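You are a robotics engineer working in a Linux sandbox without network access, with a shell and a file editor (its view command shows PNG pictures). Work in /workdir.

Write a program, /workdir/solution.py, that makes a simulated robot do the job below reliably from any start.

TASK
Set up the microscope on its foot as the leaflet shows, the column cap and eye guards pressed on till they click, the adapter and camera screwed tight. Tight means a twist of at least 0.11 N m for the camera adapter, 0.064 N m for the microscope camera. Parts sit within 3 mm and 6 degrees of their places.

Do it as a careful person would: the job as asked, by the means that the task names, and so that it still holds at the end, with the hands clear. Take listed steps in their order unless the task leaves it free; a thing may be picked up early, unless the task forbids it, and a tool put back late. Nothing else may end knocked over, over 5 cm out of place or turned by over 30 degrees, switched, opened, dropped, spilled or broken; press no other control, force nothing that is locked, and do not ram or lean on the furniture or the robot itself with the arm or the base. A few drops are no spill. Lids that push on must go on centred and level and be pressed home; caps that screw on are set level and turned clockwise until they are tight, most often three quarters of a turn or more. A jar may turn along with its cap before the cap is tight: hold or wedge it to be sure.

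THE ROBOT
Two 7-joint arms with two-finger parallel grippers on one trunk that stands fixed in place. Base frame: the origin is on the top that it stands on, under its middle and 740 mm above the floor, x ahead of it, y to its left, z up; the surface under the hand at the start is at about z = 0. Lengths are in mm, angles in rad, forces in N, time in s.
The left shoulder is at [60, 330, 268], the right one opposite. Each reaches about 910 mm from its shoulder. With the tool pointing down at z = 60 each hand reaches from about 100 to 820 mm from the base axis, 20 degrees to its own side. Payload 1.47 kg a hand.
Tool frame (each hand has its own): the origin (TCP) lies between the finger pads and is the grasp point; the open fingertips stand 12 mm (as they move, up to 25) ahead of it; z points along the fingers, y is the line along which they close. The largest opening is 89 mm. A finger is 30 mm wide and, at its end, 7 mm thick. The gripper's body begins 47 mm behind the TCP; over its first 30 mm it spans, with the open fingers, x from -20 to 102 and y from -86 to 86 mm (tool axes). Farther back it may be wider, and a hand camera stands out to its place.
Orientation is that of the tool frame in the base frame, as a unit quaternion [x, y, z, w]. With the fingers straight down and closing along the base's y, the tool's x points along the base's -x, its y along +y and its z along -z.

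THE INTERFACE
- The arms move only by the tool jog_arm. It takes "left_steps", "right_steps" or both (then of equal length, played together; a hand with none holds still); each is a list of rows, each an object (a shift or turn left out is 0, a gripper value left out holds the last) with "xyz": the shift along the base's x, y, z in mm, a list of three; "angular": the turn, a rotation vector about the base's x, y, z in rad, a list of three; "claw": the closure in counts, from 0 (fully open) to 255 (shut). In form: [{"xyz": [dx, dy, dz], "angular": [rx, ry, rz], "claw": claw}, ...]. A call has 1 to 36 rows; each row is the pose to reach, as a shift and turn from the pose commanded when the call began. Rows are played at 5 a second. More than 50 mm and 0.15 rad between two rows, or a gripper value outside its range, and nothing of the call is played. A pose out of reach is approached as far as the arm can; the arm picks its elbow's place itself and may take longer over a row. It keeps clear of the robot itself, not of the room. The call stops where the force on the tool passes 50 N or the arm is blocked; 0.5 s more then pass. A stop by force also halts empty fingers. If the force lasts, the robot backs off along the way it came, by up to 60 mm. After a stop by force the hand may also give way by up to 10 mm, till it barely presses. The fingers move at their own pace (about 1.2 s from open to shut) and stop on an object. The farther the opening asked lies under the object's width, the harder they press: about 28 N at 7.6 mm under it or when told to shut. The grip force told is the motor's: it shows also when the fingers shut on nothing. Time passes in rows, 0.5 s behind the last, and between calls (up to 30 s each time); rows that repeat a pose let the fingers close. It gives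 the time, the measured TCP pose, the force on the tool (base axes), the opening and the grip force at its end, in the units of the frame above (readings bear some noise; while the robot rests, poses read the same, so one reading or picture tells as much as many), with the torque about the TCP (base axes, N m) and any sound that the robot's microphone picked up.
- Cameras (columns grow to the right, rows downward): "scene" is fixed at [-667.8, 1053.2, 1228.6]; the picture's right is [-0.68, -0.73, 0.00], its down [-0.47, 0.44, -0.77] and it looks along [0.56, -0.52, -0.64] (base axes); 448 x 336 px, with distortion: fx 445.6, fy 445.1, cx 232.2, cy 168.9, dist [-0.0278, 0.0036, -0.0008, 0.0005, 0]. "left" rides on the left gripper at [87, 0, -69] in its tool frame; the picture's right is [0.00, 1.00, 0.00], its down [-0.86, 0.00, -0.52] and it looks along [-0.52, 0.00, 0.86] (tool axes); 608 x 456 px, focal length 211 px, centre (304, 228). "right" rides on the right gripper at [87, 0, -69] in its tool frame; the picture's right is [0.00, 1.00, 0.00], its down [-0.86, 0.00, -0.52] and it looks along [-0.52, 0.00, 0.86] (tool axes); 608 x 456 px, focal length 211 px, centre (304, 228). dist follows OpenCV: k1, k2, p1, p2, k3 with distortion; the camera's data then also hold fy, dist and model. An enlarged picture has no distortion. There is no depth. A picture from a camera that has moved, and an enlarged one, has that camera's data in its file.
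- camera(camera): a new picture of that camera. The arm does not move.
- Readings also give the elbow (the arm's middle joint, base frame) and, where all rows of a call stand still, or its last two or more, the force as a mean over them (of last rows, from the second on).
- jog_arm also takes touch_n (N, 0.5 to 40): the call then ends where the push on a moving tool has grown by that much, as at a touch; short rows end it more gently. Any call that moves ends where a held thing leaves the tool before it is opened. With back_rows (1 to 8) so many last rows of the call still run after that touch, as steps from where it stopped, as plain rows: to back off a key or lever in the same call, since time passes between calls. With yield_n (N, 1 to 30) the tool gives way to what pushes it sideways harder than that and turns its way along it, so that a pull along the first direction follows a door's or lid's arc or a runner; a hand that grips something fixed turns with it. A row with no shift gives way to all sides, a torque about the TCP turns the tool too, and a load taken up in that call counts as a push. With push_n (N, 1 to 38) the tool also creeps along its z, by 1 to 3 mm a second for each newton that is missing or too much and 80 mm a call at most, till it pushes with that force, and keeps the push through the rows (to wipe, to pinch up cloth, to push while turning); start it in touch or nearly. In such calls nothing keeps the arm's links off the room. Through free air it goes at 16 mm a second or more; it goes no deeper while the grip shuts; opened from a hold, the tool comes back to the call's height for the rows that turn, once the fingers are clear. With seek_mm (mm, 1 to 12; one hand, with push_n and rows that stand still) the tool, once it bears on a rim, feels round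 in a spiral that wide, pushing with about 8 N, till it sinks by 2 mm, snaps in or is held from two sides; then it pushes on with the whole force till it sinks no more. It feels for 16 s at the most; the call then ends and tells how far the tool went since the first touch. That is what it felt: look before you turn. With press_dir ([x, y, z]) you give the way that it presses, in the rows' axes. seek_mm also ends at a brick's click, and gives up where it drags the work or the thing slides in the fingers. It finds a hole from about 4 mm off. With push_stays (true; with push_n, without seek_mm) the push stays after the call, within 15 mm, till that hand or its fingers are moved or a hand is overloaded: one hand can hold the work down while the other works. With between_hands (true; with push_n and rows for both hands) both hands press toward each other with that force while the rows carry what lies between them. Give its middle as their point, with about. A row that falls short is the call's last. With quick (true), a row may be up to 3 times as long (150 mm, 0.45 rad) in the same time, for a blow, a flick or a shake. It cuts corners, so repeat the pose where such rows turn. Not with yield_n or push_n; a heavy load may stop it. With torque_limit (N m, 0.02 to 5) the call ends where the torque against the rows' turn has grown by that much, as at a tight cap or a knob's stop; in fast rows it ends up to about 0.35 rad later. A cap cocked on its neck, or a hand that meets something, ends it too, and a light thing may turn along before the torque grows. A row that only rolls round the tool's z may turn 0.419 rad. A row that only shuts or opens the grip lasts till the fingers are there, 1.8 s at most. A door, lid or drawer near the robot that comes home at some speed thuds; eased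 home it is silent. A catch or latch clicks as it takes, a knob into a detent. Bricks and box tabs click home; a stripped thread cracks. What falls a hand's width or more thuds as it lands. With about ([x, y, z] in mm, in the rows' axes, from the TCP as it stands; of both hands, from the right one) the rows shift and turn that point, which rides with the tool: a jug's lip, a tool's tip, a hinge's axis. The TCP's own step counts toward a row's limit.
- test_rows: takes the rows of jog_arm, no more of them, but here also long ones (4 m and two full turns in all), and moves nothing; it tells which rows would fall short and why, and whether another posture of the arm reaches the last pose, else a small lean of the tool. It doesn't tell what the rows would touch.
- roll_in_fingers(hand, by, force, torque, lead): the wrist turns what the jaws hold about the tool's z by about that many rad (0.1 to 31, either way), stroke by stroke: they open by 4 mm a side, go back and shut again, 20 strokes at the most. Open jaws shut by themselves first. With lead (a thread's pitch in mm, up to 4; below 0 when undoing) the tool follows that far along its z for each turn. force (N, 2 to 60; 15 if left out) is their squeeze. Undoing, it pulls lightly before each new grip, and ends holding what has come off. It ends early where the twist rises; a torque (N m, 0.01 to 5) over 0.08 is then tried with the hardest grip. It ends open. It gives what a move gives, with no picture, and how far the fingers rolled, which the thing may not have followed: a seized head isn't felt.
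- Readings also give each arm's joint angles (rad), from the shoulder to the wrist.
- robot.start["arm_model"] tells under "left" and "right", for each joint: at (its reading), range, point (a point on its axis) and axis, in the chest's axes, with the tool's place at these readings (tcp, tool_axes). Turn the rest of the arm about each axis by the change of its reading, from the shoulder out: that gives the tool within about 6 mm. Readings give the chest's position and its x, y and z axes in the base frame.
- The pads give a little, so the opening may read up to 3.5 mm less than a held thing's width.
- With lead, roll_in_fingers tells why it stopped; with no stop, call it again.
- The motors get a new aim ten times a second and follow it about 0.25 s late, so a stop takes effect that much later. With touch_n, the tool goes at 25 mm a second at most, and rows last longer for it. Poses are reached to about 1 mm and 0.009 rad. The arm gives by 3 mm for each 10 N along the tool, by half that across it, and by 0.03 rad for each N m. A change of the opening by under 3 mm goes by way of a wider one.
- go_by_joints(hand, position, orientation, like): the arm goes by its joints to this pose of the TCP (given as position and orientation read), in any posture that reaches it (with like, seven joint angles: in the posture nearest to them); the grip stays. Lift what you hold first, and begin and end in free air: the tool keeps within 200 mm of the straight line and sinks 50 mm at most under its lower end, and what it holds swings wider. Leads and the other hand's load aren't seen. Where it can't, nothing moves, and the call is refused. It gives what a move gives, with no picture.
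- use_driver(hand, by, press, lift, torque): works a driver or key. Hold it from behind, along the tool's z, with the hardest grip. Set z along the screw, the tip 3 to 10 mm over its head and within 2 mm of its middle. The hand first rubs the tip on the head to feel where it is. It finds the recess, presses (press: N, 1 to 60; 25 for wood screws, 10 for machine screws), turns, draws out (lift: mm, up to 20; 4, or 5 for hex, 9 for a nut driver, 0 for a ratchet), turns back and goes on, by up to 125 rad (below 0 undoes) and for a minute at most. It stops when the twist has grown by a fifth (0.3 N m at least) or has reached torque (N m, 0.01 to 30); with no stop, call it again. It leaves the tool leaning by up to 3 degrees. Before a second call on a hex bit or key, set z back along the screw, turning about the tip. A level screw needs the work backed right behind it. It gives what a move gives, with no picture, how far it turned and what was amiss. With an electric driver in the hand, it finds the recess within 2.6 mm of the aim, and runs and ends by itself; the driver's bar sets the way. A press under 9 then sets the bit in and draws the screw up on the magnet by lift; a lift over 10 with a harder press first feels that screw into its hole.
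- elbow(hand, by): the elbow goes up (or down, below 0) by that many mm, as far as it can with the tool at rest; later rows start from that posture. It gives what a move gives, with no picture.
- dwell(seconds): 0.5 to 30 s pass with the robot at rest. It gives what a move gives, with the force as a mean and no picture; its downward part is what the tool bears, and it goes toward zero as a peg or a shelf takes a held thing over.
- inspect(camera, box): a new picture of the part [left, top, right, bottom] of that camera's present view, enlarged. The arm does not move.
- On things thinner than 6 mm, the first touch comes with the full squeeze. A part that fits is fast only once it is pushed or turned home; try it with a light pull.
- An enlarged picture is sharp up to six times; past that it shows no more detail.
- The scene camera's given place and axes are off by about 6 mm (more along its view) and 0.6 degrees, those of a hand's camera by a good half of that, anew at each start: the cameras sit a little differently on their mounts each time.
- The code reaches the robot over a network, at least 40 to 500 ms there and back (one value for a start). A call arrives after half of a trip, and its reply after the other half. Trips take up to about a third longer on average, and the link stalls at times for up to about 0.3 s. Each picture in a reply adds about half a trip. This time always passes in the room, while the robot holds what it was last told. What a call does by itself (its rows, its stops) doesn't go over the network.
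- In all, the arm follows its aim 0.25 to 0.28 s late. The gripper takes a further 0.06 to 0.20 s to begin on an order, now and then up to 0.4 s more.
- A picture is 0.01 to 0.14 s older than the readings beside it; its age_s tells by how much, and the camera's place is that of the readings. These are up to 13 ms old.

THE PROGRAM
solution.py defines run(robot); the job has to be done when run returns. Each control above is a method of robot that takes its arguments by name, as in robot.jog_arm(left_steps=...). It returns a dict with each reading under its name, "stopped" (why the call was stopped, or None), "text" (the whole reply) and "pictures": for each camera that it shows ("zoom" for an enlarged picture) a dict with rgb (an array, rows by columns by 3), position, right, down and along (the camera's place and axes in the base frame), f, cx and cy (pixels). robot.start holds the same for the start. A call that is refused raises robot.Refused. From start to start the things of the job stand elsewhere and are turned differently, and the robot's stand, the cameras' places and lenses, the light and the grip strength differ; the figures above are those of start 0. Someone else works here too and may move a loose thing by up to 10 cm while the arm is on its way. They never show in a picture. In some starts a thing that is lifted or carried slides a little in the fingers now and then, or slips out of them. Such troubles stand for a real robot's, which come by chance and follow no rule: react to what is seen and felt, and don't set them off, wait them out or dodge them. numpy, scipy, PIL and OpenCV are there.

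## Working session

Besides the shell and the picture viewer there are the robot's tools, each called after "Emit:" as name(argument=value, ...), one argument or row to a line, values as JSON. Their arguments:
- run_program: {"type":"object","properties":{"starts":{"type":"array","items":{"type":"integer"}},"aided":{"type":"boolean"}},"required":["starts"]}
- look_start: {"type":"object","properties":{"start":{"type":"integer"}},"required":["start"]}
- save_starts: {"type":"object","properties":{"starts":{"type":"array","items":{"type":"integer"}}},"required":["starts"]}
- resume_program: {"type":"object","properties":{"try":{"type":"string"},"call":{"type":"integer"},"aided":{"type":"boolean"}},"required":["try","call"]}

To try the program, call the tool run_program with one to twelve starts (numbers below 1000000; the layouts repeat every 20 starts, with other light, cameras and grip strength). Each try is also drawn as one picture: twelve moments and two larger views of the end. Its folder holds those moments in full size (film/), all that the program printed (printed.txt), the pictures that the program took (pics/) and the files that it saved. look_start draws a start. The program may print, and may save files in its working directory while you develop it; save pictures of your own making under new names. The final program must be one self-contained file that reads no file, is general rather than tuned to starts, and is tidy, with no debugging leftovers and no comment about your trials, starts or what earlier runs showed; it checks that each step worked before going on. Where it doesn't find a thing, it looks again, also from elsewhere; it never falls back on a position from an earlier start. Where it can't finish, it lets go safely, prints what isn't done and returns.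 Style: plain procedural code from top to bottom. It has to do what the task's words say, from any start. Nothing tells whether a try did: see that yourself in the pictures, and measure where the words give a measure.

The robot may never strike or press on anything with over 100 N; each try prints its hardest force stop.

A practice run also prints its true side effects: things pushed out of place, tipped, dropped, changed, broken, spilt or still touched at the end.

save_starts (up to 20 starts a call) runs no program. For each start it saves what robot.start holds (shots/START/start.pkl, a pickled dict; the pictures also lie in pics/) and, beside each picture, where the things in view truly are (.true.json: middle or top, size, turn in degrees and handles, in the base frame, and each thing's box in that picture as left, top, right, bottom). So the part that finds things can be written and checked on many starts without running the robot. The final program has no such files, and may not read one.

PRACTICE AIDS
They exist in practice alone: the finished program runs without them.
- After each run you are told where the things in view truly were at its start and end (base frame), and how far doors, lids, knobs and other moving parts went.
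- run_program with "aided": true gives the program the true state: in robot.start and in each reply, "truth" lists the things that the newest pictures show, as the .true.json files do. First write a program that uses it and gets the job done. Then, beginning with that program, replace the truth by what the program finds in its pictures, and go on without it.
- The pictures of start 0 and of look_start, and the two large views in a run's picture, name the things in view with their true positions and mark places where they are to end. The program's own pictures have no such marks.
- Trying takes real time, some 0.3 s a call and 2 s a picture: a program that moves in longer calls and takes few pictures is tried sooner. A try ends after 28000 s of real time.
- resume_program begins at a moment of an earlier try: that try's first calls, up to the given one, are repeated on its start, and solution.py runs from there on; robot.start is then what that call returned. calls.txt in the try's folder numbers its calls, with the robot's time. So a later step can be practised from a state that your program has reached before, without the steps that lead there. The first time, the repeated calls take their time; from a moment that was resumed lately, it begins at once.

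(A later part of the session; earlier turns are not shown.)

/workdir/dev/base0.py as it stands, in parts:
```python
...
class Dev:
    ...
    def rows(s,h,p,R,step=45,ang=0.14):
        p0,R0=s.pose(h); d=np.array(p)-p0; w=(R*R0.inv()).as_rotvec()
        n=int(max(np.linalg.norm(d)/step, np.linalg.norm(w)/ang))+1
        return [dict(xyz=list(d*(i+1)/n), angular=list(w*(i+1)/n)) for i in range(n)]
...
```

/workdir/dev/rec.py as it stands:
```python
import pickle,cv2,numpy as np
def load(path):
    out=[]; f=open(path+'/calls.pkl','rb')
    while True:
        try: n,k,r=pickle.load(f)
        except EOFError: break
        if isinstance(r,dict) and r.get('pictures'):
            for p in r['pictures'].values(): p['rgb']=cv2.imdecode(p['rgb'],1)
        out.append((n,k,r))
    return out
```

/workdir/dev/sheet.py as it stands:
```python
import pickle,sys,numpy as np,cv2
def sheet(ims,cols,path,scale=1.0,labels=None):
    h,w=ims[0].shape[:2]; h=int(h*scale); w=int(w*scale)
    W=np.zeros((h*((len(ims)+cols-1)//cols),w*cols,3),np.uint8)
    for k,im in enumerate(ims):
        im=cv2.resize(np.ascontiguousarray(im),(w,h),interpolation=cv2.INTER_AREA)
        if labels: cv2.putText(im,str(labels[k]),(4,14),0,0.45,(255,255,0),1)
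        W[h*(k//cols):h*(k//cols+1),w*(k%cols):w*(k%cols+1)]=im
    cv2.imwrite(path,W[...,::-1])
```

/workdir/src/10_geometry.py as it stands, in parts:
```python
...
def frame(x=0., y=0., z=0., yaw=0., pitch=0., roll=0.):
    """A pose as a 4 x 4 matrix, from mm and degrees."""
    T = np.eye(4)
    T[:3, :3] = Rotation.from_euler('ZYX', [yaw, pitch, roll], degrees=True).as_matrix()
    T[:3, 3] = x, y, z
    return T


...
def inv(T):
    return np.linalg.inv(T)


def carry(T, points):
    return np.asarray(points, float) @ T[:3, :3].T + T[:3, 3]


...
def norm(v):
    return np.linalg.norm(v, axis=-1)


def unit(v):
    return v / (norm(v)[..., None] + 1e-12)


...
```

Emit:
run_program(
  starts=[20,22,23,24,25,28,31,33,35,36],
  aided=true,
)

```text
start 20: the program ran to its end; ended at 45 s after 21 calls; force stops 0; side effects: none; picture: runs/011_start20/film.png
truly, at the start (base frame, mm): microscope foot middle [370.0, 150.0, 39.0], turned -90.0 degrees; board clamp middle [391.0, 311.0, 8.0], turned -48.0 degrees; practice board middle [272.0, 405.0, 14.0], turned -90.0 degrees; spot lamp middle [237.0, 310.0, 34.0], turned 9.0 degrees; spot lamp middle [472.0, 434.0, 34.0], turned 157.0 degrees; microscope column middle [628.0, 376.0, 97.0], turned 4.0 degrees; spacer sleeve middle [378.0, 538.0, 18.0], turned -127.0 degrees; focus bracket middle [575.0, 251.0, 32.0], turned 100.0 degrees; zoom body middle [152.0, 190.0, 48.0], turned 173.0 degrees; prism head middle [443.0, -68.0, 35.0], turned 63.0 degrees; microscope eyepiece middle [225.0, 5.0, 25.0], turned -176.0 degrees; microscope eyepiece middle [452.0, -213.0, 25.0], turned 121.0 degrees; column cap middle [509.0, 363.0, 7.0], turned -41.0 degrees; eye guard middle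 [175.0, 74.0, 7.0], turned 180.0 degrees; eye guard middle [134.0, -257.0, 7.0], turned -137.0 degrees; camera adapter middle [341.0, -53.0, 18.0], turned -91.0 degrees
truly, at the end (base frame, mm): microscope foot middle [370.0, 150.0, 39.0], turned -90.0 degrees; board clamp middle [391.0, 311.0, 8.0], turned -48.0 degrees; practice board middle [272.0, 405.0, 14.0], turned -90.0 degrees; spot lamp middle [237.0, 310.0, 34.0], turned 9.0 degrees; spot lamp middle [472.0, 434.0, 34.0], turned 157.0 degrees; microscope column middle [628.0, 376.0, 97.0], turned 4.0 degrees; spacer sleeve middle [378.0, 538.0, 18.0], turned -127.0 degrees; focus bracket middle [575.0, 251.0, 32.0], turned 100.0 degrees; zoom body middle [152.0, 190.0, 48.0], turned 173.0 degrees; prism head middle [443.0, -68.0, 35.0], turned 63.0 degrees; microscope eyepiece middle [225.0, 5.0, 25.0], turned -176.0 degrees; microscope eyepiece middle [452.0, -213.0, 25.0], turned 121.0 degrees; column cap middle [509.0, 363.0, 7.0], turned -41.0 degrees; eye guard middle [175.0, 74.0, 7.0], turned 180.0 degrees; eye guard middle [134.0, -257.0, 7.0], turned -137.0 degrees; camera adapter middle [341.0, -53.0, 18.0], turned -91.0 degrees

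start 22: the program ran to its end; ended at 52 s after 22 calls; force stops 0; side effects: none; picture: runs/011_start22/film.png
truly, at the start (base frame, mm): microscope foot middle [177.0, -130.0, 39.0], turned 15.0 degrees; board clamp middle [334.0, -71.0, 8.0], turned 80.0 degrees; practice board middle [222.0, 55.0, 14.0], turned -90.0 degrees; spot lamp middle [393.0, 102.0, 34.0], turned 20.0 degrees; spot lamp middle [409.0, 228.0, 34.0], turned 97.0 degrees; microscope column middle [286.0, 124.0, 97.0], turned -2.0 degrees; spacer sleeve middle [116.0, 194.0, 18.0], turned 169.0 degrees; focus bracket middle [599.0, -10.0, 32.0], turned 102.0 degrees; zoom body middle [503.0, -140.0, 48.0], turned 151.0 degrees; prism head middle [421.0, -433.0, 35.0], turned 92.0 degrees; microscope eyepiece middle [90.0, -444.0, 25.0], turned -53.0 degrees; microscope eyepiece middle [403.0, -329.0, 25.0], turned -172.0 degrees; column cap middle [476.0, 48.0, 7.0], turned 106.0 degrees; eye guard middle [400.0, -597.0, 7.0], turned 120.0 degrees; eye guard middle [226.0, -306.0, 7.0], turned -115.0 degrees; camera adapter middle [337.0, -410.0, 18.0], turned 179.0 degrees
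truly, at the end (base frame, mm): microscope foot middle [177.0, -130.0, 39.0], turned 15.0 degrees; board clamp middle [334.0, -71.0, 8.0], turned 80.0 degrees; spot lamp middle [393.0, 102.0, 34.0], turned 20.0 degrees; spot lamp middle [409.0, 228.0, 34.0], turned 97.0 degrees; microscope column middle [286.0, 124.0, 97.0], turned -2.0 degrees; spacer sleeve middle [116.0, 194.0, 18.0], turned 169.0 degrees; focus bracket middle [599.0, -10.0, 32.0], turned 102.0 degrees; zoom body middle [503.0, -140.0, 48.0], turned 151.0 degrees; prism head middle [421.0, -433.0, 35.0], turned 92.0 degrees; microscope eyepiece middle [90.0, -444.0, 25.0], turned -53.0 degrees; microscope eyepiece middle [403.0, -329.0, 25.0], turned -172.0 degrees; column cap middle [476.0, 48.0, 7.0], turned 106.0 degrees; eye guard middle [400.0, -597.0, 7.0], turned 120.0 degrees; eye guard middle [226.0, -306.0, 7.0], turned -115.0 degrees; camera adapter middle [337.0, -410.0, 18.0], turned 179.0 degrees; microscope camera middle [381.0, -252.0, 20.0], turned 34.0 degrees

start 23: the program ran to its end; ended at 48 s after 21 calls; force stops 0; side effects: none; picture: runs/011_start23/film.png
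truly, at the start (base frame, mm): microscope foot middle [297.0, 193.0, 39.0], turned -88.0 degrees; board clamp middle [169.0, 370.0, 8.0], turned -127.0 degrees; practice board middle [272.0, 405.0, 14.0], turned -90.0 degrees; spot lamp middle [431.0, 439.0, 34.0], turned -159.0 degrees; spot lamp middle [329.0, 565.0, 34.0], turned -128.0 degrees; microscope column middle [499.0, 570.0, 97.0], turned 165.0 degrees; spacer sleeve middle [484.0, 175.0, 18.0], turned -1.0 degrees; focus bracket middle [515.0, 336.0, 32.0], turned 75.0 degrees; zoom body middle [178.0, -21.0, 48.0], turned -159.0 degrees; prism head middle [384.0, -28.0, 35.0], turned -131.0 degrees; microscope eyepiece middle [255.0, -239.0, 25.0], turned -64.0 degrees; microscope eyepiece middle [494.0, -58.0, 25.0], turned 143.0 degrees; column cap middle [359.0, 331.0, 7.0], turned 156.0 degrees; eye guard middle [498.0, 47.0, 7.0], turned 100.0 degrees; eye guard middle [363.0, -175.0, 7.0], turned 160.0 degrees; camera adapter middle [170.0, -220.0, 18.0], turned 8.0 degrees
truly, at the end (base frame, mm): microscope foot middle [297.0, 193.0, 39.0], turned -88.0 degrees; board clamp middle [169.0, 370.0, 8.0], turned -127.0 degrees; practice board middle [272.0, 405.0, 14.0], turned -90.0 degrees; spot lamp middle [431.0, 439.0, 34.0], turned -159.0 degrees; spot lamp middle [329.0, 565.0, 34.0], turned -128.0 degrees; microscope column middle [499.0, 570.0, 97.0], turned 165.0 degrees; spacer sleeve middle [484.0, 175.0, 18.0], turned -1.0 degrees; focus bracket middle [515.0, 336.0, 32.0], turned 75.0 degrees; zoom body middle [178.0, -21.0, 48.0], turned -159.0 degrees; prism head middle [384.0, -28.0, 35.0], turned -131.0 degrees; microscope eyepiece middle [255.0, -239.0, 25.0], turned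 -64.0 degrees; microscope eyepiece middle [494.0, -58.0, 25.0], turned 143.0 degrees; column cap middle [359.0, 331.0, 7.0], turned 156.0 degrees; eye guard middle [498.0, 47.0, 7.0], turned 100.0 degrees; eye guard middle [363.0, -175.0, 7.0], turned 160.0 degrees; camera adapter middle [170.0, -220.0, 18.0], turned 8.0 degrees

start 24: the program ran to its end; ended at 51 s after 22 calls; force stops 0; side effects: none; picture: runs/011_start24/film.png
truly, at the start (base frame, mm): microscope foot middle [367.0, -138.0, 39.0], turned -93.0 degrees; board clamp middle [355.0, 217.0, 8.0], turned -86.0 degrees; practice board middle [272.0, 105.0, 14.0], turned -90.0 degrees; spot lamp middle [462.0, 198.0, 34.0], turned -85.0 degrees; microscope column middle [424.0, 9.0, 97.0], turned 30.0 degrees; spacer sleeve middle [589.0, 115.0, 18.0], turned 0.0 degrees; focus bracket middle [573.0, -28.0, 32.0], turned -172.0 degrees; zoom body middle [154.0, -148.0, 48.0], turned 100.0 degrees; prism head middle [370.0, -397.0, 35.0], turned -109.0 degrees; microscope eyepiece middle [142.0, -452.0, 25.0], turned -25.0 degrees; microscope eyepiece middle [433.0, -492.0, 25.0], turned -2.0 degrees; column cap middle [541.0, 266.0, 7.0], turned 64.0 degrees; eye guard middle [470.0, -280.0, 7.0], turned -135.0 degrees; eye guard middle [214.0, -361.0, 7.0], turned 158.0 degrees; camera adapter middle [174.0, -267.0, 18.0], turned -116.0 degrees; microscope camera middle [532.0, -178.0, 20.0], turned -88.0 degrees
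truly, at the end (base frame, mm): microscope foot middle [367.0, -138.0, 39.0], turned -93.0 degrees; board clamp middle [355.0, 217.0, 8.0], turned -86.0 degrees; practice board middle [272.0, 105.0, 14.0], turned -90.0 degrees; spot lamp middle [134.0, 187.0, 34.0], turned 82.0 degrees; spot lamp middle [462.0, 198.0, 34.0], turned -85.0 degrees; microscope column middle [424.0, 9.0, 97.0], turned 30.0 degrees; spacer sleeve middle [589.0, 115.0, 18.0], turned 0.0 degrees; focus bracket middle [573.0, -28.0, 32.0], turned -172.0 degrees; zoom body middle [154.0, -148.0, 48.0], turned 100.0 degrees; prism head middle [370.0, -397.0, 35.0], turned -109.0 degrees; microscope eyepiece middle [142.0, -452.0, 25.0], turned -25.0 degrees; microscope eyepiece middle [433.0, -492.0, 25.0], turned -2.0 degrees; eye guard middle [470.0, -280.0, 7.0], turned -135.0 degrees; eye guard middle [214.0, -361.0, 7.0], turned 158.0 degrees; camera adapter middle [174.0, -267.0, 18.0], turned -116.0 degrees; microscope camera middle [532.0, -178.0, 20.0], turned -88.0 degrees

start 25: the program ran to its end; ended at 46 s after 21 calls; force stops 0; side effects: none; picture: runs/011_start25/film.png
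truly, at the start (base frame, mm): microscope foot middle [402.0, -344.0, 39.0], turned -92.0 degrees; board clamp middle [214.0, -303.0, 8.0], turned -125.0 degrees; practice board middle [272.0, -95.0, 14.0], turned -90.0 degrees; spot lamp middle [351.0, -47.0, 34.0], turned 138.0 degrees; spot lamp middle [433.0, 58.0, 34.0], turned -163.0 degrees; microscope column middle [383.0, -186.0, 97.0], turned -40.0 degrees; spacer sleeve middle [166.0, -86.0, 18.0], turned 153.0 degrees; focus bracket middle [553.0, -94.0, 32.0], turned 83.0 degrees; zoom body middle [395.0, -641.0, 48.0], turned -41.0 degrees; prism head middle [421.0, -523.0, 35.0], turned 172.0 degrees; microscope eyepiece middle [414.0, -740.0, 25.0], turned -54.0 degrees; microscope eyepiece middle [220.0, -515.0, 25.0], turned 4.0 degrees; column cap middle [641.0, -276.0, 7.0], turned -68.0 degrees; eye guard middle [255.0, -571.0, 7.0], turned 127.0 degrees; eye guard middle [156.0, -416.0, 7.0], turned -143.0 degrees; camera adapter middle [121.0, -578.0, 18.0], turned 166.0 degrees
truly, at the end (base frame, mm): microscope foot middle [402.0, -344.0, 39.0], turned -92.0 degrees; board clamp middle [214.0, -303.0, 8.0], turned -125.0 degrees; practice board middle [272.0, -95.0, 14.0], turned -90.0 degrees; spot lamp middle [351.0, -47.0, 34.0], turned 138.0 degrees; spot lamp middle [433.0, 58.0, 34.0], turned -163.0 degrees; microscope column middle [383.0, -186.0, 97.0], turned -40.0 degrees; spacer sleeve middle [166.0, -86.0, 18.0], turned 153.0 degrees; focus bracket middle [553.0, -94.0, 32.0], turned 83.0 degrees; zoom body middle [395.0, -641.0, 48.0], turned -41.0 degrees; prism head middle [421.0, -523.0, 35.0], turned 172.0 degrees; microscope eyepiece middle [414.0, -740.0, 25.0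], turned -54.0 degrees; microscope eyepiece middle [220.0, -515.0, 25.0], turned 4.0 degrees; eye guard middle [255.0, -571.0, 7.0], turned 127.0 degrees; eye guard middle [156.0, -416.0, 7.0], turned -143.0 degrees; camera adapter middle [121.0, -578.0, 18.0], turned 166.0 degrees; microscope camera middle [273.0, -724.0, 20.0], turned 12.0 degrees

start 28: the program ran to its end; ended at 48 s after 21 calls; force stops 0; side effects: none; picture: runs/011_start28/film.png
truly, at the start (base frame, mm): microscope foot middle [380.0, -237.0, 39.0], turned -79.0 degrees; board clamp middle [122.0, -176.0, 8.0], turned 30.0 degrees; practice board middle [272.0, 55.0, 14.0], turned -90.0 degrees; spot lamp middle [554.0, -47.0, 34.0], turned 32.0 degrees; spot lamp middle [418.0, 60.0, 34.0], turned -107.0 degrees; microscope column middle [361.0, 107.0, 97.0], turned -80.0 degrees; spacer sleeve middle [633.0, 6.0, 18.0], turned -27.0 degrees; focus bracket middle [397.0, -53.0, 32.0], turned -92.0 degrees; zoom body middle [278.0, -473.0, 48.0], turned -90.0 degrees; prism head middle [429.0, -430.0, 35.0], turned 71.0 degrees; microscope eyepiece middle [183.0, -579.0, 25.0], turned 104.0 degrees; microscope eyepiece middle [501.0, -552.0, 25.0], turned 70.0 degrees; column cap middle [254.0, 142.0, 7.0], turned -78.0 degrees; eye guard middle [495.0, -616.0, 7.0], turned 103.0 degrees; eye guard middle [213.0, -256.0, 7.0], turned 167.0 degrees; camera adapter middle [142.0, -263.0, 18.0], turned -106.0 degrees
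truly, at the end (base frame, mm): microscope foot middle [380.0, -237.0, 39.0], turned -79.0 degrees; board clamp middle [122.0, -176.0, 8.0], turned 30.0 degrees; practice board middle [272.0, 55.0, 14.0], turned -90.0 degrees; spot lamp middle [554.0, -47.0, 34.0], turned 32.0 degrees; spot lamp middle [418.0, 60.0, 34.0], turned -107.0 degrees; microscope column middle [361.0, 107.0, 97.0], turned -80.0 degrees; spacer sleeve middle [633.0, 6.0, 18.0], turned -27.0 degrees; focus bracket middle [397.0, -53.0, 32.0], turned -92.0 degrees; zoom body middle [278.0, -473.0, 48.0], turned -90.0 degrees; prism head middle [429.0, -430.0, 35.0], turned 71.0 degrees; microscope eyepiece middle [183.0, -579.0, 25.0], turned 104.0 degrees; microscope eyepiece middle [501.0, -552.0, 25.0], turned 70.0 degrees; column cap middle [254.0, 142.0, 7.0], turned -78.0 degrees; eye guard middle [495.0, -616.0, 7.0], turned 103.0 degrees; eye guard middle [213.0, -256.0, 7.0], turned 167.0 degrees; camera adapter middle [142.0, -263.0, 18.0], turned -106.0 degrees

start 31: the program ran to its end; ended at 45 s after 21 calls; force stops 0; side effects: none; picture: runs/011_start31/film.png
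truly, at the start (base frame, mm): microscope foot middle [263.0, -260.0, 39.0], turned 94.0 degrees; board clamp middle [138.0, -110.0, 8.0], turned 12.0 degrees; practice board middle [272.0, 5.0, 14.0], turned -90.0 degrees; spot lamp middle [428.0, 111.0, 34.0], turned -149.0 degrees; spot lamp middle [535.0, 9.0, 34.0], turned 167.0 degrees; microscope column middle [293.0, 121.0, 97.0], turned -81.0 degrees; spacer sleeve middle [479.0, -251.0, 18.0], turned 0.0 degrees; focus bracket middle [647.0, -109.0, 32.0], turned -169.0 degrees; zoom body middle [223.0, -418.0, 48.0], turned -20.0 degrees; prism head middle [364.0, -423.0, 35.0], turned -178.0 degrees; microscope eyepiece middle [223.0, -659.0, 25.0], turned 115.0 degrees; microscope eyepiece middle [443.0, -682.0, 25.0], turned 138.0 degrees; column cap middle [356.0, -86.0, 7.0], turned 79.0 degrees; eye guard middle [449.0, -522.0, 7.0], turned 118.0 degrees; eye guard middle [383.0, -683.0, 7.0], turned 93.0 degrees; camera adapter middle [406.0, -596.0, 18.0], turned 65.0 degrees
truly, at the end (base frame, mm): microscope foot middle [263.0, -260.0, 39.0], turned 94.0 degrees; board clamp middle [138.0, -110.0, 8.0], turned 12.0 degrees; practice board middle [272.0, 5.0, 14.0], turned -90.0 degrees; spot lamp middle [428.0, 111.0, 34.0], turned -149.0 degrees; spot lamp middle [535.0, 9.0, 34.0], turned 167.0 degrees; microscope column middle [293.0, 121.0, 97.0], turned -81.0 degrees; spacer sleeve middle [479.0, -251.0, 18.0], turned 0.0 degrees; focus bracket middle [647.0, -109.0, 32.0], turned -169.0 degrees; zoom body middle [223.0, -418.0, 48.0], turned -20.0 degrees; prism head middle [364.0, -423.0, 35.0], turned -178.0 degrees; microscope eyepiece middle [223.0, -659.0, 25.0], turned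 115.0 degrees; microscope eyepiece middle [443.0, -682.0, 25.0], turned 138.0 degrees; column cap middle [356.0, -86.0, 7.0], turned 79.0 degrees; eye guard middle [449.0, -522.0, 7.0], turned 118.0 degrees; eye guard middle [383.0, -683.0, 7.0], turned 93.0 degrees; camera adapter middle [406.0, -596.0, 18.0], turned 65.0 degrees

start 33: the program ran to its end; ended at 44 s after 20 calls; force stops 0; side effects: none; picture: runs/011_start33/film.png
truly, at the start (base frame, mm): microscope foot middle [359.0, 103.0, 39.0], turned -87.0 degrees; board clamp middle [304.0, 443.0, 8.0], turned 100.0 degrees; practice board middle [222.0, 355.0, 14.0], turned -90.0 degrees; spot lamp middle [247.0, 264.0, 34.0], turned -100.0 degrees; spot lamp middle [465.0, 458.0, 34.0], turned -13.0 degrees; microscope column middle [65.0, 211.0, 97.0], turned 56.0 degrees; spacer sleeve middle [113.0, 491.0, 18.0], turned 172.0 degrees; focus bracket middle [379.0, 274.0, 32.0], turned -90.0 degrees; zoom body middle [287.0, -326.0, 48.0], turned -101.0 degrees; prism head middle [362.0, -125.0, 35.0], turned 150.0 degrees; microscope eyepiece middle [264.0, -238.0, 25.0], turned -65.0 degrees; microscope eyepiece middle [173.0, -103.0, 25.0], turned -108.0 degrees; column cap middle [565.0, 246.0, 7.0], turned 154.0 degrees; eye guard middle [180.0, 85.0, 7.0], turned 177.0 degrees; camera adapter middle [439.0, -251.0, 18.0], turned -56.0 degrees; microscope camera middle [251.0, -60.0, 20.0], turned 6.0 degrees
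truly, at the end (base frame, mm): microscope foot middle [359.0, 103.0, 39.0], turned -87.0 degrees; board clamp middle [304.0, 443.0, 8.0], turned 100.0 degrees; practice board middle [222.0, 355.0, 14.0], turned -90.0 degrees; spot lamp middle [247.0, 264.0, 34.0], turned -100.0 degrees; spot lamp middle [465.0, 458.0, 34.0], turned -13.0 degrees; spacer sleeve middle [113.0, 491.0, 18.0], turned 172.0 degrees; focus bracket middle [379.0, 274.0, 32.0], turned -90.0 degrees; zoom body middle [287.0, -326.0, 48.0], turned -101.0 degrees; prism head middle [362.0, -125.0, 35.0], turned 150.0 degrees; microscope eyepiece middle [264.0, -238.0, 25.0], turned -65.0 degrees; microscope eyepiece middle [173.0, -103.0, 25.0], turned -108.0 degrees; column cap middle [565.0, 246.0, 7.0], turned 154.0 degrees; eye guard middle [180.0, 85.0, 7.0], turned 177.0 degrees; camera adapter middle [439.0, -251.0, 18.0], turned -56.0 degrees; microscope camera middle [251.0, -60.0, 20.0], turned 6.0 degrees; silicone pad middle [238.0, 665.0, 14.0], turned -90.0 degrees

start 35: the program ran to its end; ended at 50 s after 22 calls; force stops 0; side effects: none; picture: runs/011_start35/film.png
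truly, at the start (base frame, mm): microscope foot middle [370.0, -250.0, 39.0], turned -90.0 degrees; board clamp middle [313.0, 152.0, 8.0], turned 53.0 degrees; practice board middle [272.0, 5.0, 14.0], turned -90.0 degrees; spot lamp middle [632.0, -132.0, 34.0], turned 159.0 degrees; spot lamp middle [545.0, -173.0, 34.0], turned -28.0 degrees; microscope column middle [638.0, 10.0, 97.0], turned -161.0 degrees; spacer sleeve middle [464.0, 161.0, 18.0], turned 139.0 degrees; focus bracket middle [377.0, -103.0, 32.0], turned -85.0 degrees; zoom body middle [181.0, -359.0, 48.0], turned -37.0 degrees; prism head middle [368.0, -447.0, 35.0], turned -123.0 degrees; microscope eyepiece middle [229.0, -670.0, 25.0], turned 63.0 degrees; microscope eyepiece middle [329.0, -616.0, 25.0], turned 71.0 degrees; column cap middle [415.0, 51.0, 7.0], turned 94.0 degrees; eye guard middle [459.0, -623.0, 7.0], turned -175.0 degrees; eye guard middle [120.0, -518.0, 7.0], turned -144.0 degrees; camera adapter middle [235.0, -505.0, 18.0], turned -153.0 degrees
truly, at the end (base frame, mm): microscope foot middle [370.0, -250.0, 39.0], turned -90.0 degrees; board clamp middle [313.0, 152.0, 8.0], turned 53.0 degrees; practice board middle [272.0, 5.0, 14.0], turned -90.0 degrees; spot lamp middle [632.0, -132.0, 34.0], turned 159.0 degrees; spot lamp middle [545.0, -173.0, 34.0], turned -28.0 degrees; microscope column middle [638.0, 10.0, 97.0], turned -161.0 degrees; spacer sleeve middle [464.0, 161.0, 18.0], turned 139.0 degrees; focus bracket middle [377.0, -103.0, 32.0], turned -85.0 degrees; zoom body middle [181.0, -359.0, 48.0], turned -37.0 degrees; prism head middle [368.0, -447.0, 35.0], turned -123.0 degrees; microscope eyepiece middle [229.0, -670.0, 25.0],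 turned 63.0 degrees; microscope eyepiece middle [329.0, -616.0, 25.0], turned 71.0 degrees; column cap middle [415.0, 51.0, 7.0], turned 94.0 degrees; eye guard middle [459.0, -623.0, 7.0], turned -175.0 degrees; eye guard middle [120.0, -518.0, 7.0], turned -144.0 degrees; camera adapter middle [235.0, -505.0, 18.0], turned -153.0 degrees

start 36: the program ran to its end; ended at 45 s after 21 calls; force stops 0; side effects: none; picture: runs/011_start36/film.png
truly, at the start (base frame, mm): microscope foot middle [290.0, -292.0, 39.0], turned 97.0 degrees; spot lamp middle [282.0, 110.0, 34.0], turned -51.0 degrees; spot lamp middle [364.0, 72.0, 34.0], turned 174.0 degrees; microscope column middle [446.0, -55.0, 97.0], turned 52.0 degrees; spacer sleeve middle [495.0, -237.0, 18.0], turned -80.0 degrees; focus bracket middle [317.0, -86.0, 32.0], turned -134.0 degrees; zoom body middle [150.0, -553.0, 48.0], turned 1.0 degrees; prism head middle [358.0, -452.0, 35.0], turned -178.0 degrees; microscope eyepiece middle [364.0, -694.0, 25.0], turned -156.0 degrees; microscope eyepiece middle [-50.0, -481.0, 25.0], turned -64.0 degrees; column cap middle [518.0, -136.0, 7.0], turned -178.0 degrees; eye guard middle [152.0, -443.0, 7.0], turned 54.0 degrees; eye guard middle [95.0, -462.0, 7.0], turned 1.0 degrees; camera adapter middle [288.0, -731.0, 18.0], turned 5.0 degrees; microscope camera middle [214.0, -729.0, 20.0], turned 133.0 degrees; lid middle [571.0, 130.0, 116.0], turned -94.0 degrees
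truly, at the end (base frame, mm): microscope foot middle [290.0, -292.0, 39.0], turned 97.0 degrees; spot lamp middle [282.0, 110.0, 34.0], turned -51.0 degrees; spot lamp middle [364.0, 72.0, 34.0], turned 174.0 degrees; microscope column middle [446.0, -55.0, 97.0], turned 52.0 degrees; spacer sleeve middle [495.0, -237.0, 18.0], turned -80.0 degrees; focus bracket middle [317.0, -86.0, 32.0], turned -134.0 degrees; zoom body middle [150.0, -553.0, 48.0], turned 1.0 degrees; prism head middle [358.0, -452.0, 35.0], turned -178.0 degrees; microscope eyepiece middle [364.0, -694.0, 25.0], turned -156.0 degrees; microscope eyepiece middle [-50.0, -481.0, 25.0], turned -64.0 degrees; eye guard middle [152.0, -443.0, 7.0], turned 54.0 degrees; eye guard middle [95.0, -462.0, 7.0], turned 1.0 degrees; camera adapter middle [288.0, -731.0, 18.0], turned 5.0 degrees; microscope camera middle [214.0, -729.0, 20.0], turned 133.0 degrees; leaflet middle [546.0, -548.0, 133.0], turned -89.0 degrees; screenless phone middle [188.0, 735.0, 16.0], turned -90.0 degrees
```

```bash
cd /workdir; tail -qn1 runs/011*/log.txt; grep -h False runs/011*/log.txt | cut -c1-400
```

```text
21 t45 END real 53 cpu 1
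22 t52 END real 61 cpu 1
21 t48 END real 57 cpu 0
22 t51 END real 60 cpu 1
21 t45 END real 54 cpu 1
21 t47 END real 57 cpu 1
21 t45 END real 55 cpu 0
20 t44 END real 51 cpu 0
22 t50 END real 60 cpu 1
21 t45 END real 53 cpu 1
5 t16 left False [300.0, 243.0, 320.0][90.0, 0.0, -180.0] None [303.0, 244.1, 323.1][90.2, 0.2, 179.8] [-0.72, -1.04, 0.59, 2.36, 0.51, 1.72, 1.26] [0.35, -0.78, 0.0, 2.42, -0.0, 1.5, 1.92] 0.03
7 t21 left False [500.0, 137.0, 320.0][-90.0, 0.0, 180.0] None [451.8, 162.5, 317.7][-46.9, -0.2, -179.8] [-0.3, -0.23, 0.63, 1.98, 0.14, 1.35, -0.53] [0.41, 0.0, 0.0, 1.77, -0.0, 1.36, -1.16] 0.0
19 t44 right False [500.0, -487.0, 320.0][90.0, 0.0, -180.0] None [496.6, -489.7, 320.0][90.0, -0.2, 179.9] [-0.09, -0.05, -0.26, 1.83, -0.01, 1.36, -1.91] [-0.34, -0.04, 0.0, 1.83, 0.0, 1.36, -1.91] 0.0
```

```bash
cd /workdir
python - <<'E'
import sys,glob; sys.path.insert(0,'dev')
from rec import load
import numpy as np
from scipy.spatial.transform import Rotation as R
E=[]
for d in sorted(glob.glob('runs/011*'))+['runs/010_start1','runs/010_start5']:
    C=load(d); aim={h:np.array(C[0][2][h+'_position']) for h in('left','right')}
    o=[]
    for n,k,r in C[1:]:
        if n!='jog_arm': continue
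        h='left' if 'left_steps' in k else 'right'; rows=k[h+'_steps']
        aim[h]=aim[h]+rows[-1]['xyz']; e=np.array(r[h+'_position'])-aim[h]
        E.append((len(rows),np.linalg.norm(rows[-1]['xyz']),np.linalg.norm(e))); o.append(h[0]+'%.1f'%np.linalg.norm(e))
        if np.linalg.norm(e)>4: aim[h]=np.array(r[h+'_position'])
    print(d[5:],' '.join(o))
E=np.array(E)
for a,b in((0,50),(50,150),(150,300),(300,900)):
    m=(E[:,1]>=a)&(E[:,1]<b); print(a,b,m.sum(),np.median(E[m,2]),np.max(E[m,2]))
C=load('runs/011_start20')
print(C[-1][2].keys()); print(C[-1][2]['truth'][0] if isinstance(C[-1][2]['truth'],list) else C[-1][2]['truth'].keys())
E
```

```text
011_start20 l0.9 r0.7 r0.7 l2.8 l1.9 l1.5 l2.1 l3.2 l2.9 r1.9 r1.8 r1.3 r1.5
011_start22 l1.7 l0.9 r0.2 r2.7 l2.5 l1.0 l1.4 l1.5 l1.1 l0.7 r3.6 r1.3 r0.9 r2.5
011_start23 l2.9 r3.4 r1.9 l2.8 l1.1 l1.2 l1.3 l1.5 l1.7 r1.9 r1.5 r2.2 r2.8
011_start24 l0.6 l0.8 r0.6 r1.1 l2.2 l0.9 l1.3 l1.7 l1.1 l1.3 r1.3 r1.0 r0.5 r3.0
011_start25 l1.0 l0.4 r0.3 l1.5 l0.7 l0.7 l1.4 l1.2 l0.1 r0.5 r0.2 r0.7 r1.1
011_start28 l1.4 l0.7 r1.3 l3.0 l0.8 l0.6 l2.5 l0.5 l0.9 r0.4 r1.3 r0.6 r3.1
011_start31 l1.4 l1.7 r1.7 l1.4 l1.2 l0.7 l0.9 l1.2 l0.6 r2.0 r0.5 r1.5 r2.6
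011_start33 l0.9 r1.4 r1.5 l4.5 l4.8 l2.8 l2.5 l1.6 r2.0 r2.2 r1.2 r4.3
011_start35 l1.5 l1.2 r1.3 r0.8 l2.1 l0.6 l1.2 l1.8 l1.1 l0.5 r1.6 r1.7 r0.8 r1.0
011_start36 l1.6 l0.5 r1.2 l2.6 l1.1 l0.9 l2.3 l1.6 l2.2 r2.4 r1.0 r1.4 r2.5
010_start1 l1.7 l0.9 r1.8 r3.3 l0.7 l3.5 l3.2 l2.3 l0.9 l3.1 r1.7 r2.3 r1.7 r4.3 r4.6 r1.1
010_start5 l0.9 l3.2 r1.0 l0.8 l1.1 l1.4 l0.2 l1.4 l1.8 r1.4 r0.9 r3.1 r1.5 r1.2 r2.8
0 50 10 1.1010314573601794 2.922113416385563
50 150 26 1.0531722309023435 2.2045407685048626
150 300 45 1.167642495178703 4.7597100504390495
300 900 82 1.741663294568528 4.4519658579104275
dict_keys(['stopped', 'text', 'taken', 'truth', 'pictures'])
{'name': 'microscope foot', 'centre': [370.0, 150.0, 39.0], 'size': [164.0, 220.0, 78.0], 'yaw': -90.0, 'tilt': 0, 'foot_top_z': [0.0, 78.0]}
```

```bash
cd /workdir && cat > src/20_parts.py <<'E'

# ------------------------------------------------------------------ shapes

def outline(w, d, r, z):
    """36 points round a rectangle with rounded corners."""
    angle = (np.arange(4)[:, None] + np.linspace(0, 1, 9)) * np.pi / 2
    r = np.clip(r, 0.05, min(w, d) / 2 - 1e-3)
    x = np.array([[1], [-1], [-1], [1]]) * (w / 2 - r) + r * np.cos(angle)
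    y = np.array([[1], [1], [-1], [-1]]) * (d / 2 - r) + r * np.sin(angle)
    return np.stack([x.ravel(), y.ravel(), np.full(36, float(z))], 1)


def block(shade, w, d, r, z0, z1, top=0., bottom=0., hole=None, at=np.eye(4)):
    """A rounded prism with bevels at its top and bottom, and points along its facets' edges.

    hole is (width, depth, corner radius, lead-in), open at the top.
    """
    rings = [(w - 2 * bottom, d - 2 * bottom, r - bottom, z0)] if bottom else []
    rings += [(w, d, r, z0 + bottom), (w, d, r, z1 - top)]
    if top:
        rings.append((w - 2 * top, d - 2 * top, r - top, z1))
    hull = np.concatenate([outline(*ring)[::2] for ring in rings])
    if hole:
        hw, hd, hr, lead = hole
        rings += [(hw + 2 * lead, hd + 2 * lead, hr + lead, z1), (hw, hd, hr, z1 - lead), (hw, hd, hr, z0)]
    corners = np.array([outline(*ring) for ring in rings])
    along, up = np.roll(corners, -1, 1) - corners, corners[1:] - corners[:-1]
    sides = unit(np.cross(along[:-1] + along[1:], up))
    flat = np.broadcast_to([0., 0., 1.], (1, 36, 3))
    facets = np.concatenate([-flat, sides, flat])
    start, step, one, other = (np.concatenate(pair).reshape(-1, 3) for pair in (
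        (corners, corners[:-1]), (along, up), (facets[:-1], sides), (facets[1:], np.roll(sides, 1, 1))))
    counts = (norm(step) / 2 + np.arange(len(step)) * 0.618 % 1).astype(int) * (norm(step) > 0.1)
    k = np.repeat(np.arange(len(step)), counts)
    share = (np.concatenate([np.arange(count) for count in counts]) + 0.5) / counts[k]
    turn = at[:3, :3].T
    return {'shade': shade, 'into': inv(at), 'size': (w, d, r, z0, z1), 'hole': hole, 'hull': carry(at, hull),
            'mouths': hole and [carry(at, outline(*ring)) for ring in rings[-2:]],
            'points': carry(at, start[k] + share[:, None] * step[k]), 'tangents': unit(step[k]) @ turn,
            'facets': (one[k] @ turn, other[k] @ turn)}


def disc(shade, d, z0, z1, top=0., bottom=0., bore=None, at=np.eye(4)):
    """A round block; bore is (diameter, lead-in)."""
    return block(shade, d, d, d / 2, z0, z1, top, bottom, bore and (bore[0], bore[0], bore[0] / 2, bore[1]), at)


def rod(shade, d, start, end, top=0.):
    at = frame(*start)
    at[:3, :3] = Rotation.align_vectors([np.subtract(end, start)], [[0, 0, 1]])[0].as_matrix()
    return disc(shade, d, 0, norm(np.subtract(end, start)), top, at=at)


def distance_to(shape, points):
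    """Signed distance from points to a shape's blocks, their holes filled."""
    nearest = np.inf
    for solid in shape:
        w, d, r, z0, z1 = solid['size']
        local = carry(solid['into'], points)
        flat = np.abs(local[..., :2]) - [w / 2 - r, d / 2 - r]
        side = norm(np.maximum(flat, 0)) + np.minimum(flat.max(-1), 0) - r
        end = np.maximum(z0 - local[..., 2], local[..., 2] - z1)
        outside = np.hypot(np.maximum(side, 0), np.maximum(end, 0))
        nearest = np.minimum(nearest, outside + np.minimum(np.maximum(side, end), 0))
    return nearest


# The parts, each upright with its origin under the feature that it is fitted by.
BOTH = (1, -1)
TUBES = [frame(side * 31, -41, 60.4, roll=35) for side in BOTH]
SHAPES = {
    'foot': [block('white', 164, 220, 20, 0, 18, 2),
             block('white', 53, 43, 6, 18, 78, hole=(36.6, 26.6, 0.3, 2), at=frame(y=80)),
             block('black', 90, 64, 3, 18, 20, hole=(81, 55, 0.3, 0.5), at=frame(y=-15))]
    + [block('metal', 8, 14, 1, 18, 31.3, 1, at=frame(side * 64, -15)) for side in BOTH],
    'clamp': [block('yellow', 80, 54, 3, 0, 12.5, 1, 1)]
    + [block('black', 10, 42.5, 1, 12.5, 15, at=frame(side * 31.4)) for side in BOTH]
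    + [block('black', 10, 6, 1, 12.5, 15, at=frame(i * 23.2, j * 18.4)) for i in BOTH for j in BOTH],
    'board': [block('green', 52, 30, 1.5, 0, 1.6), block('shield', 19, 24, 0.3, 1.6, 3, at=frame(-13.5)),
              block('black', 12, 12, 0.2, 1.6, 2.6, at=frame(9))],
    'lamp': [block('black', 25.4, 31.4, 5, 0, 23, 1.5), rod('metal', 6.2, (0, 0, 23), (-3.9, 0, 43)),
             rod('metal', 6.2, (-3.9, 0, 43), (-0.9, 0, 57.2)), rod('metal', 6.2, (-0.9, 0, 57.2), (8.3, 0, 62.7)),
             rod('black', 15, (8.3, 0, 62.7), (22.5, 0, 51.6))],
    'column': [block('metal', 36, 26, 2, 0, 184, 1.5, 1.5), disc('metal', 14, 184, 194, 1.5),
               block('stripe', 5, 26.4, 0.2, 20, 170)],
    'sleeve': [block('blue', 46.8, 36.8, 4.3, 0, 36, hole=(36.8, 26.8, 0.3, 1.6))],
    'bracket': [block('white', 50.8, 40.4, 5, 0, 64, hole=(36.8, 26.6, 0.3, 0.1)),
                block('white', 44.3, 44.6, 3, 0, 44, 2, at=frame(y=-44)),
                disc('white', 65.8, 0, 14.2, bore=(48, 2), at=frame(y=-95))]
    + [rod('black', 34.5, (side * 22, -42, 24), (side * 37.7, -42, 24), 2) for side in BOTH],
    'cap': [disc('black', 30, 0, 14, 2.7)],
    'zoom': [block('white', 54, 56, 7, 26.7, 83, 1.5, 1), disc('black', 46.6, 0, 26.7),
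             block('metal', 32, 24, 2, 83, 96, 1.8)]
    + [rod('black', 24, (side * 27, 0, 42.4), (side * 37, 0, 42.4), 1.5) for side in BOTH],
    'head': [block('black', 53.8, 55.6, 3, 0, 15.3), block('white', 54, 72, 7, 15.3, 47.8, 3.9, 2, at=frame(y=8.3)),
             disc('metal', 22, 47.8, 55, 1.5, at=frame(y=22.4)), disc('black', 15.7, 55, 55.2, at=frame(y=22.4))]
    + [disc('black', 31.9, -22.9, 0, bore=(23.6, 1.5), at=tube) for tube in TUBES]
    + [disc('white', 38, -44, -22.9, 2.8, 3, at=tube) for tube in TUBES],
    'eyepiece': [disc('metal', 22.5, 0, 18.3), disc('black', 30, 18.3, 43.9, 1.5, 1),
                 disc('black', 25.7, 43.9, 49.3, 1.5), disc('lens', 17.8, 49.3, 49.5)],
    'guard': [disc('black', 35, 0, 14, bore=(26.6, 2.2))],
    'adapter': [disc('metal', 32, 0, 30, 1.5), disc('black', 23.8, 30, 34.5, 1)],
    'camera': [disc('black', 34, 0, 8), block('blue', 46, 46, 5, 8, 40, 1.5, 1.5)],
}

E
cat > dev/data.py <<'E'
import sys,glob,pickle; sys.path.insert(0,'/workdir/dev')
from rec import load
from sheet import sheet
for f in sorted(glob.glob('/workdir/src/*.py')): exec(compile(open(f).read(),f,'exec'))
NAMES={'microscope foot':'foot','board clamp':'clamp','practice board':'board','spot lamp':'lamp','microscope column':'column','spacer sleeve':'sleeve','focus bracket':'bracket','column cap':'cap','zoom body':'zoom','prism head':'head','microscope eyepiece':'eyepiece','eye guard':'guard','camera adapter':'adapter','microscope camera':'camera'}
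OFF={'lamp':(-7.5,0),'bracket':(0,53.7),'head':(0,4.9)}
def true_things(C):
    d={}
    for n,k,r in C:
        if isinstance(r,dict):
            for t in r.get('truth',[]):
                if t['name'] in NAMES:
                    kind=NAMES[t['name']]; c=t['centre']
                    if not any(kk==kind and np.hypot(cc[0]-c[0],cc[1]-c[1])<5 for kk,cc in d):
                        d[kind,tuple(c)]=frame(c[0],c[1],12 if kind=='board' else 0,t['yaw'])@frame(*OFF.get(kind,(0,0)))
    return [(k[0],T) for k,T in d.items()]
def survey_data(path):
    C=load(path); rd=dict(C[0][2]); pics=[]
    for n,k,r in C[1:]:
        if n in('camera','inspect'):
            pics.append((k['camera'],list(r['pictures'].values())[0],dict(rd)))
        elif isinstance(r,dict): rd.update(r)
    return C[0][2],pics,true_things(C)
E
cat > dev/s1.py <<'E'
from data import *
import matplotlib; matplotlib.use('Agg'); import matplotlib.pyplot as plt
E
python -c "import matplotlib" ; cat > dev/s1.py <<'E'
from data import *
def cam(p):
    T=np.eye(4); T[:3,:3]=np.stack([p['right'],p['down'],p['along']],1); T[:3,3]=p['position']; return T
def proj(p,P):
    q=carry(inv(cam(p)),P); return q[:,:2]/q[:,2:]*p['f']+[p['cx']-.5,p['cy']-.5],q[:,2]
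cols=dict(white=(255,255,255),black=(255,0,255),blue=(60,60,255),yellow=(255,255,0),green=(0,255,0),metal=(0,255,255),table=(255,128,0),wall=(255,0,0),shield=(128,128,128),lens=(0,128,255))
plots=np.zeros((2,600,800,3),np.float32)
for d in sorted(glob.glob('runs/011*')):
    st,pics,tr=survey_data(d); o=[]
    for h,p,rd in pics:
        im=p['rgb'].astype(np.float32)+4
        lab=np.zeros((456,608),np.uint8); L=[]
        for k,T in tr:
            for s in SHAPES[k]:
                uv,z=proj(p,carry(T,s['hull']))
                if z.min()>20: L.append((-np.linalg.norm(carry(T,s['hull'].mean(0))-p['position'])+(100 if s['size'][4]-s['size'][3]<3.1 else 0)*0.2,s,uv,T))
        for _,s,uv,T in sorted(L,key=lambda a:a[0]):
            if s['shade'] not in cols: continue
            cv2.fillConvexPoly(lab,cv2.convexHull(uv.round().astype(np.int32)),1+list(cols).index(s['shade']))
            if s['hole']: cv2.fillConvexPoly(lab,cv2.convexHull(proj(p,carry(T,s['mouths'][0]))[0].round().astype(np.int32)),99)
        lab[280:]=99
        v,u=np.mgrid[:456,:608]; ray=np.stack([(u-303.5)/p['f'],(v-227.5)/p['f'],u*0+1],-1)@cam(p)[:3,:3].T
        G=np.array(p['position'])+ray*(-p['position'][2]/ray[...,2:])
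        fy=[T for k,T in tr if k=='foot'][0][1,3]; wall=[T for k,T in tr if k=='board'][0][0,3]+483
        free=cv2.dilate((lab>0).astype(np.uint8),np.ones((7,7)))==0
        tb=free&(G[...,0]>120)&(G[...,0]<wall-290)&(abs(G[...,1]-fy)<400)
        if tb.sum()<3000: continue
        lab[tb]=7; lab[free&(G[...,0]>wall+30)&(abs(G[...,1]-fy-200)<200)]=8
        t=np.median(im[tb],0); x=np.log(im/t); o.append(t-4)
        l=x.mean(2); c1=x[...,2]-x[...,0]; c2=x[...,1]-(x[...,0]+x[...,2])/2
        for i,(n,c) in enumerate(cols.items()):
            m=cv2.erode((lab==i+1).astype(np.uint8),np.ones((3,3)))>0
            idx=np.flatnonzero(m); idx=np.random.permutation(idx)[:150]
            X=np.clip((c1.ravel()[idx]+.6)*450,0,799).astype(int)
            plots[0][np.clip((0.7-l.ravel()[idx])*230,0,599).astype(int),X]=c
            plots[1][np.clip((0.3-c2.ravel()[idx])*1200,0,599).astype(int),X]=c
    print(d,np.round(o).astype(int).tolist())
for a in np.arange(-.5,1.2,.25):
    for P in plots: cv2.putText(P,'|%.2f'%a,(int((a+.6)*450),590),0,.4,(255,255,255))
for a in np.arange(-1.5,.7,.25): cv2.putText(plots[0],'_%.2f'%a,(0,int((.7-a)*230)),0,.4,(255,255,255))
for a in np.arange(-.15,.3,.05): cv2.putText(plots[1],'_%.2f'%a,(0,int((.3-a)*1200)),0,.4,(255,255,255))
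cv2.imwrite('v/o.png',np.hstack(plots)[...,::-1])
E
python dev/s1.py
```

```text
runs/011_start20 [[159, 146, 116], [168, 154, 120], [151, 138, 106], [152, 139, 108], [186, 157, 115], [169, 141, 102]]
runs/011_start22 [[137, 129, 107], [149, 140, 116], [142, 138, 117], [129, 125, 105], [151, 146, 123], [135, 130, 109]]
runs/011_start23 [[137, 124, 99], [136, 122, 97], [145, 130, 103], [132, 119, 94], [143, 125, 97], [142, 124, 96]]
runs/011_start24 [[157, 143, 111], [161, 146, 112], [150, 141, 110], [142, 132, 104], [126, 117, 91], [108, 100, 77]]
runs/011_start25 [[130, 129, 107], [113, 112, 93], [150, 138, 114], [148, 136, 112], [143, 132, 108], [142, 131, 107]]
runs/011_start28 [[147, 139, 116], [158, 151, 125], [145, 142, 119], [145, 142, 119], [135, 133, 110], [137, 134, 112]]
runs/011_start31 [[154, 141, 106], [166, 153, 115], [146, 134, 100], [144, 132, 99], [147, 134, 101], [142, 129, 97]]
runs/011_start33 [[137, 126, 103], [131, 120, 98], [138, 126, 102], [130, 119, 97], [187, 173, 138], [170, 158, 125]]
runs/011_start35 [[176, 163, 133], [145, 135, 109], [182, 173, 142], [166, 158, 130], [178, 169, 139], [175, 166, 135]]
runs/011_start36 [[168, 163, 140], [176, 170, 146], [141, 139, 122], [138, 136, 119], [152, 149, 130], [144, 142, 122]]Traceback (most recent call last):
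  File "<string>", line 1, in <module>
    import matplotlib
ModuleNotFoundError: No module named 'matplotlib'
[ WARN:0@8.851] global loadsave.cpp:1063 imwrite_ Unsupported depth image for selected encoder is fallbacked to CV_8U.
```

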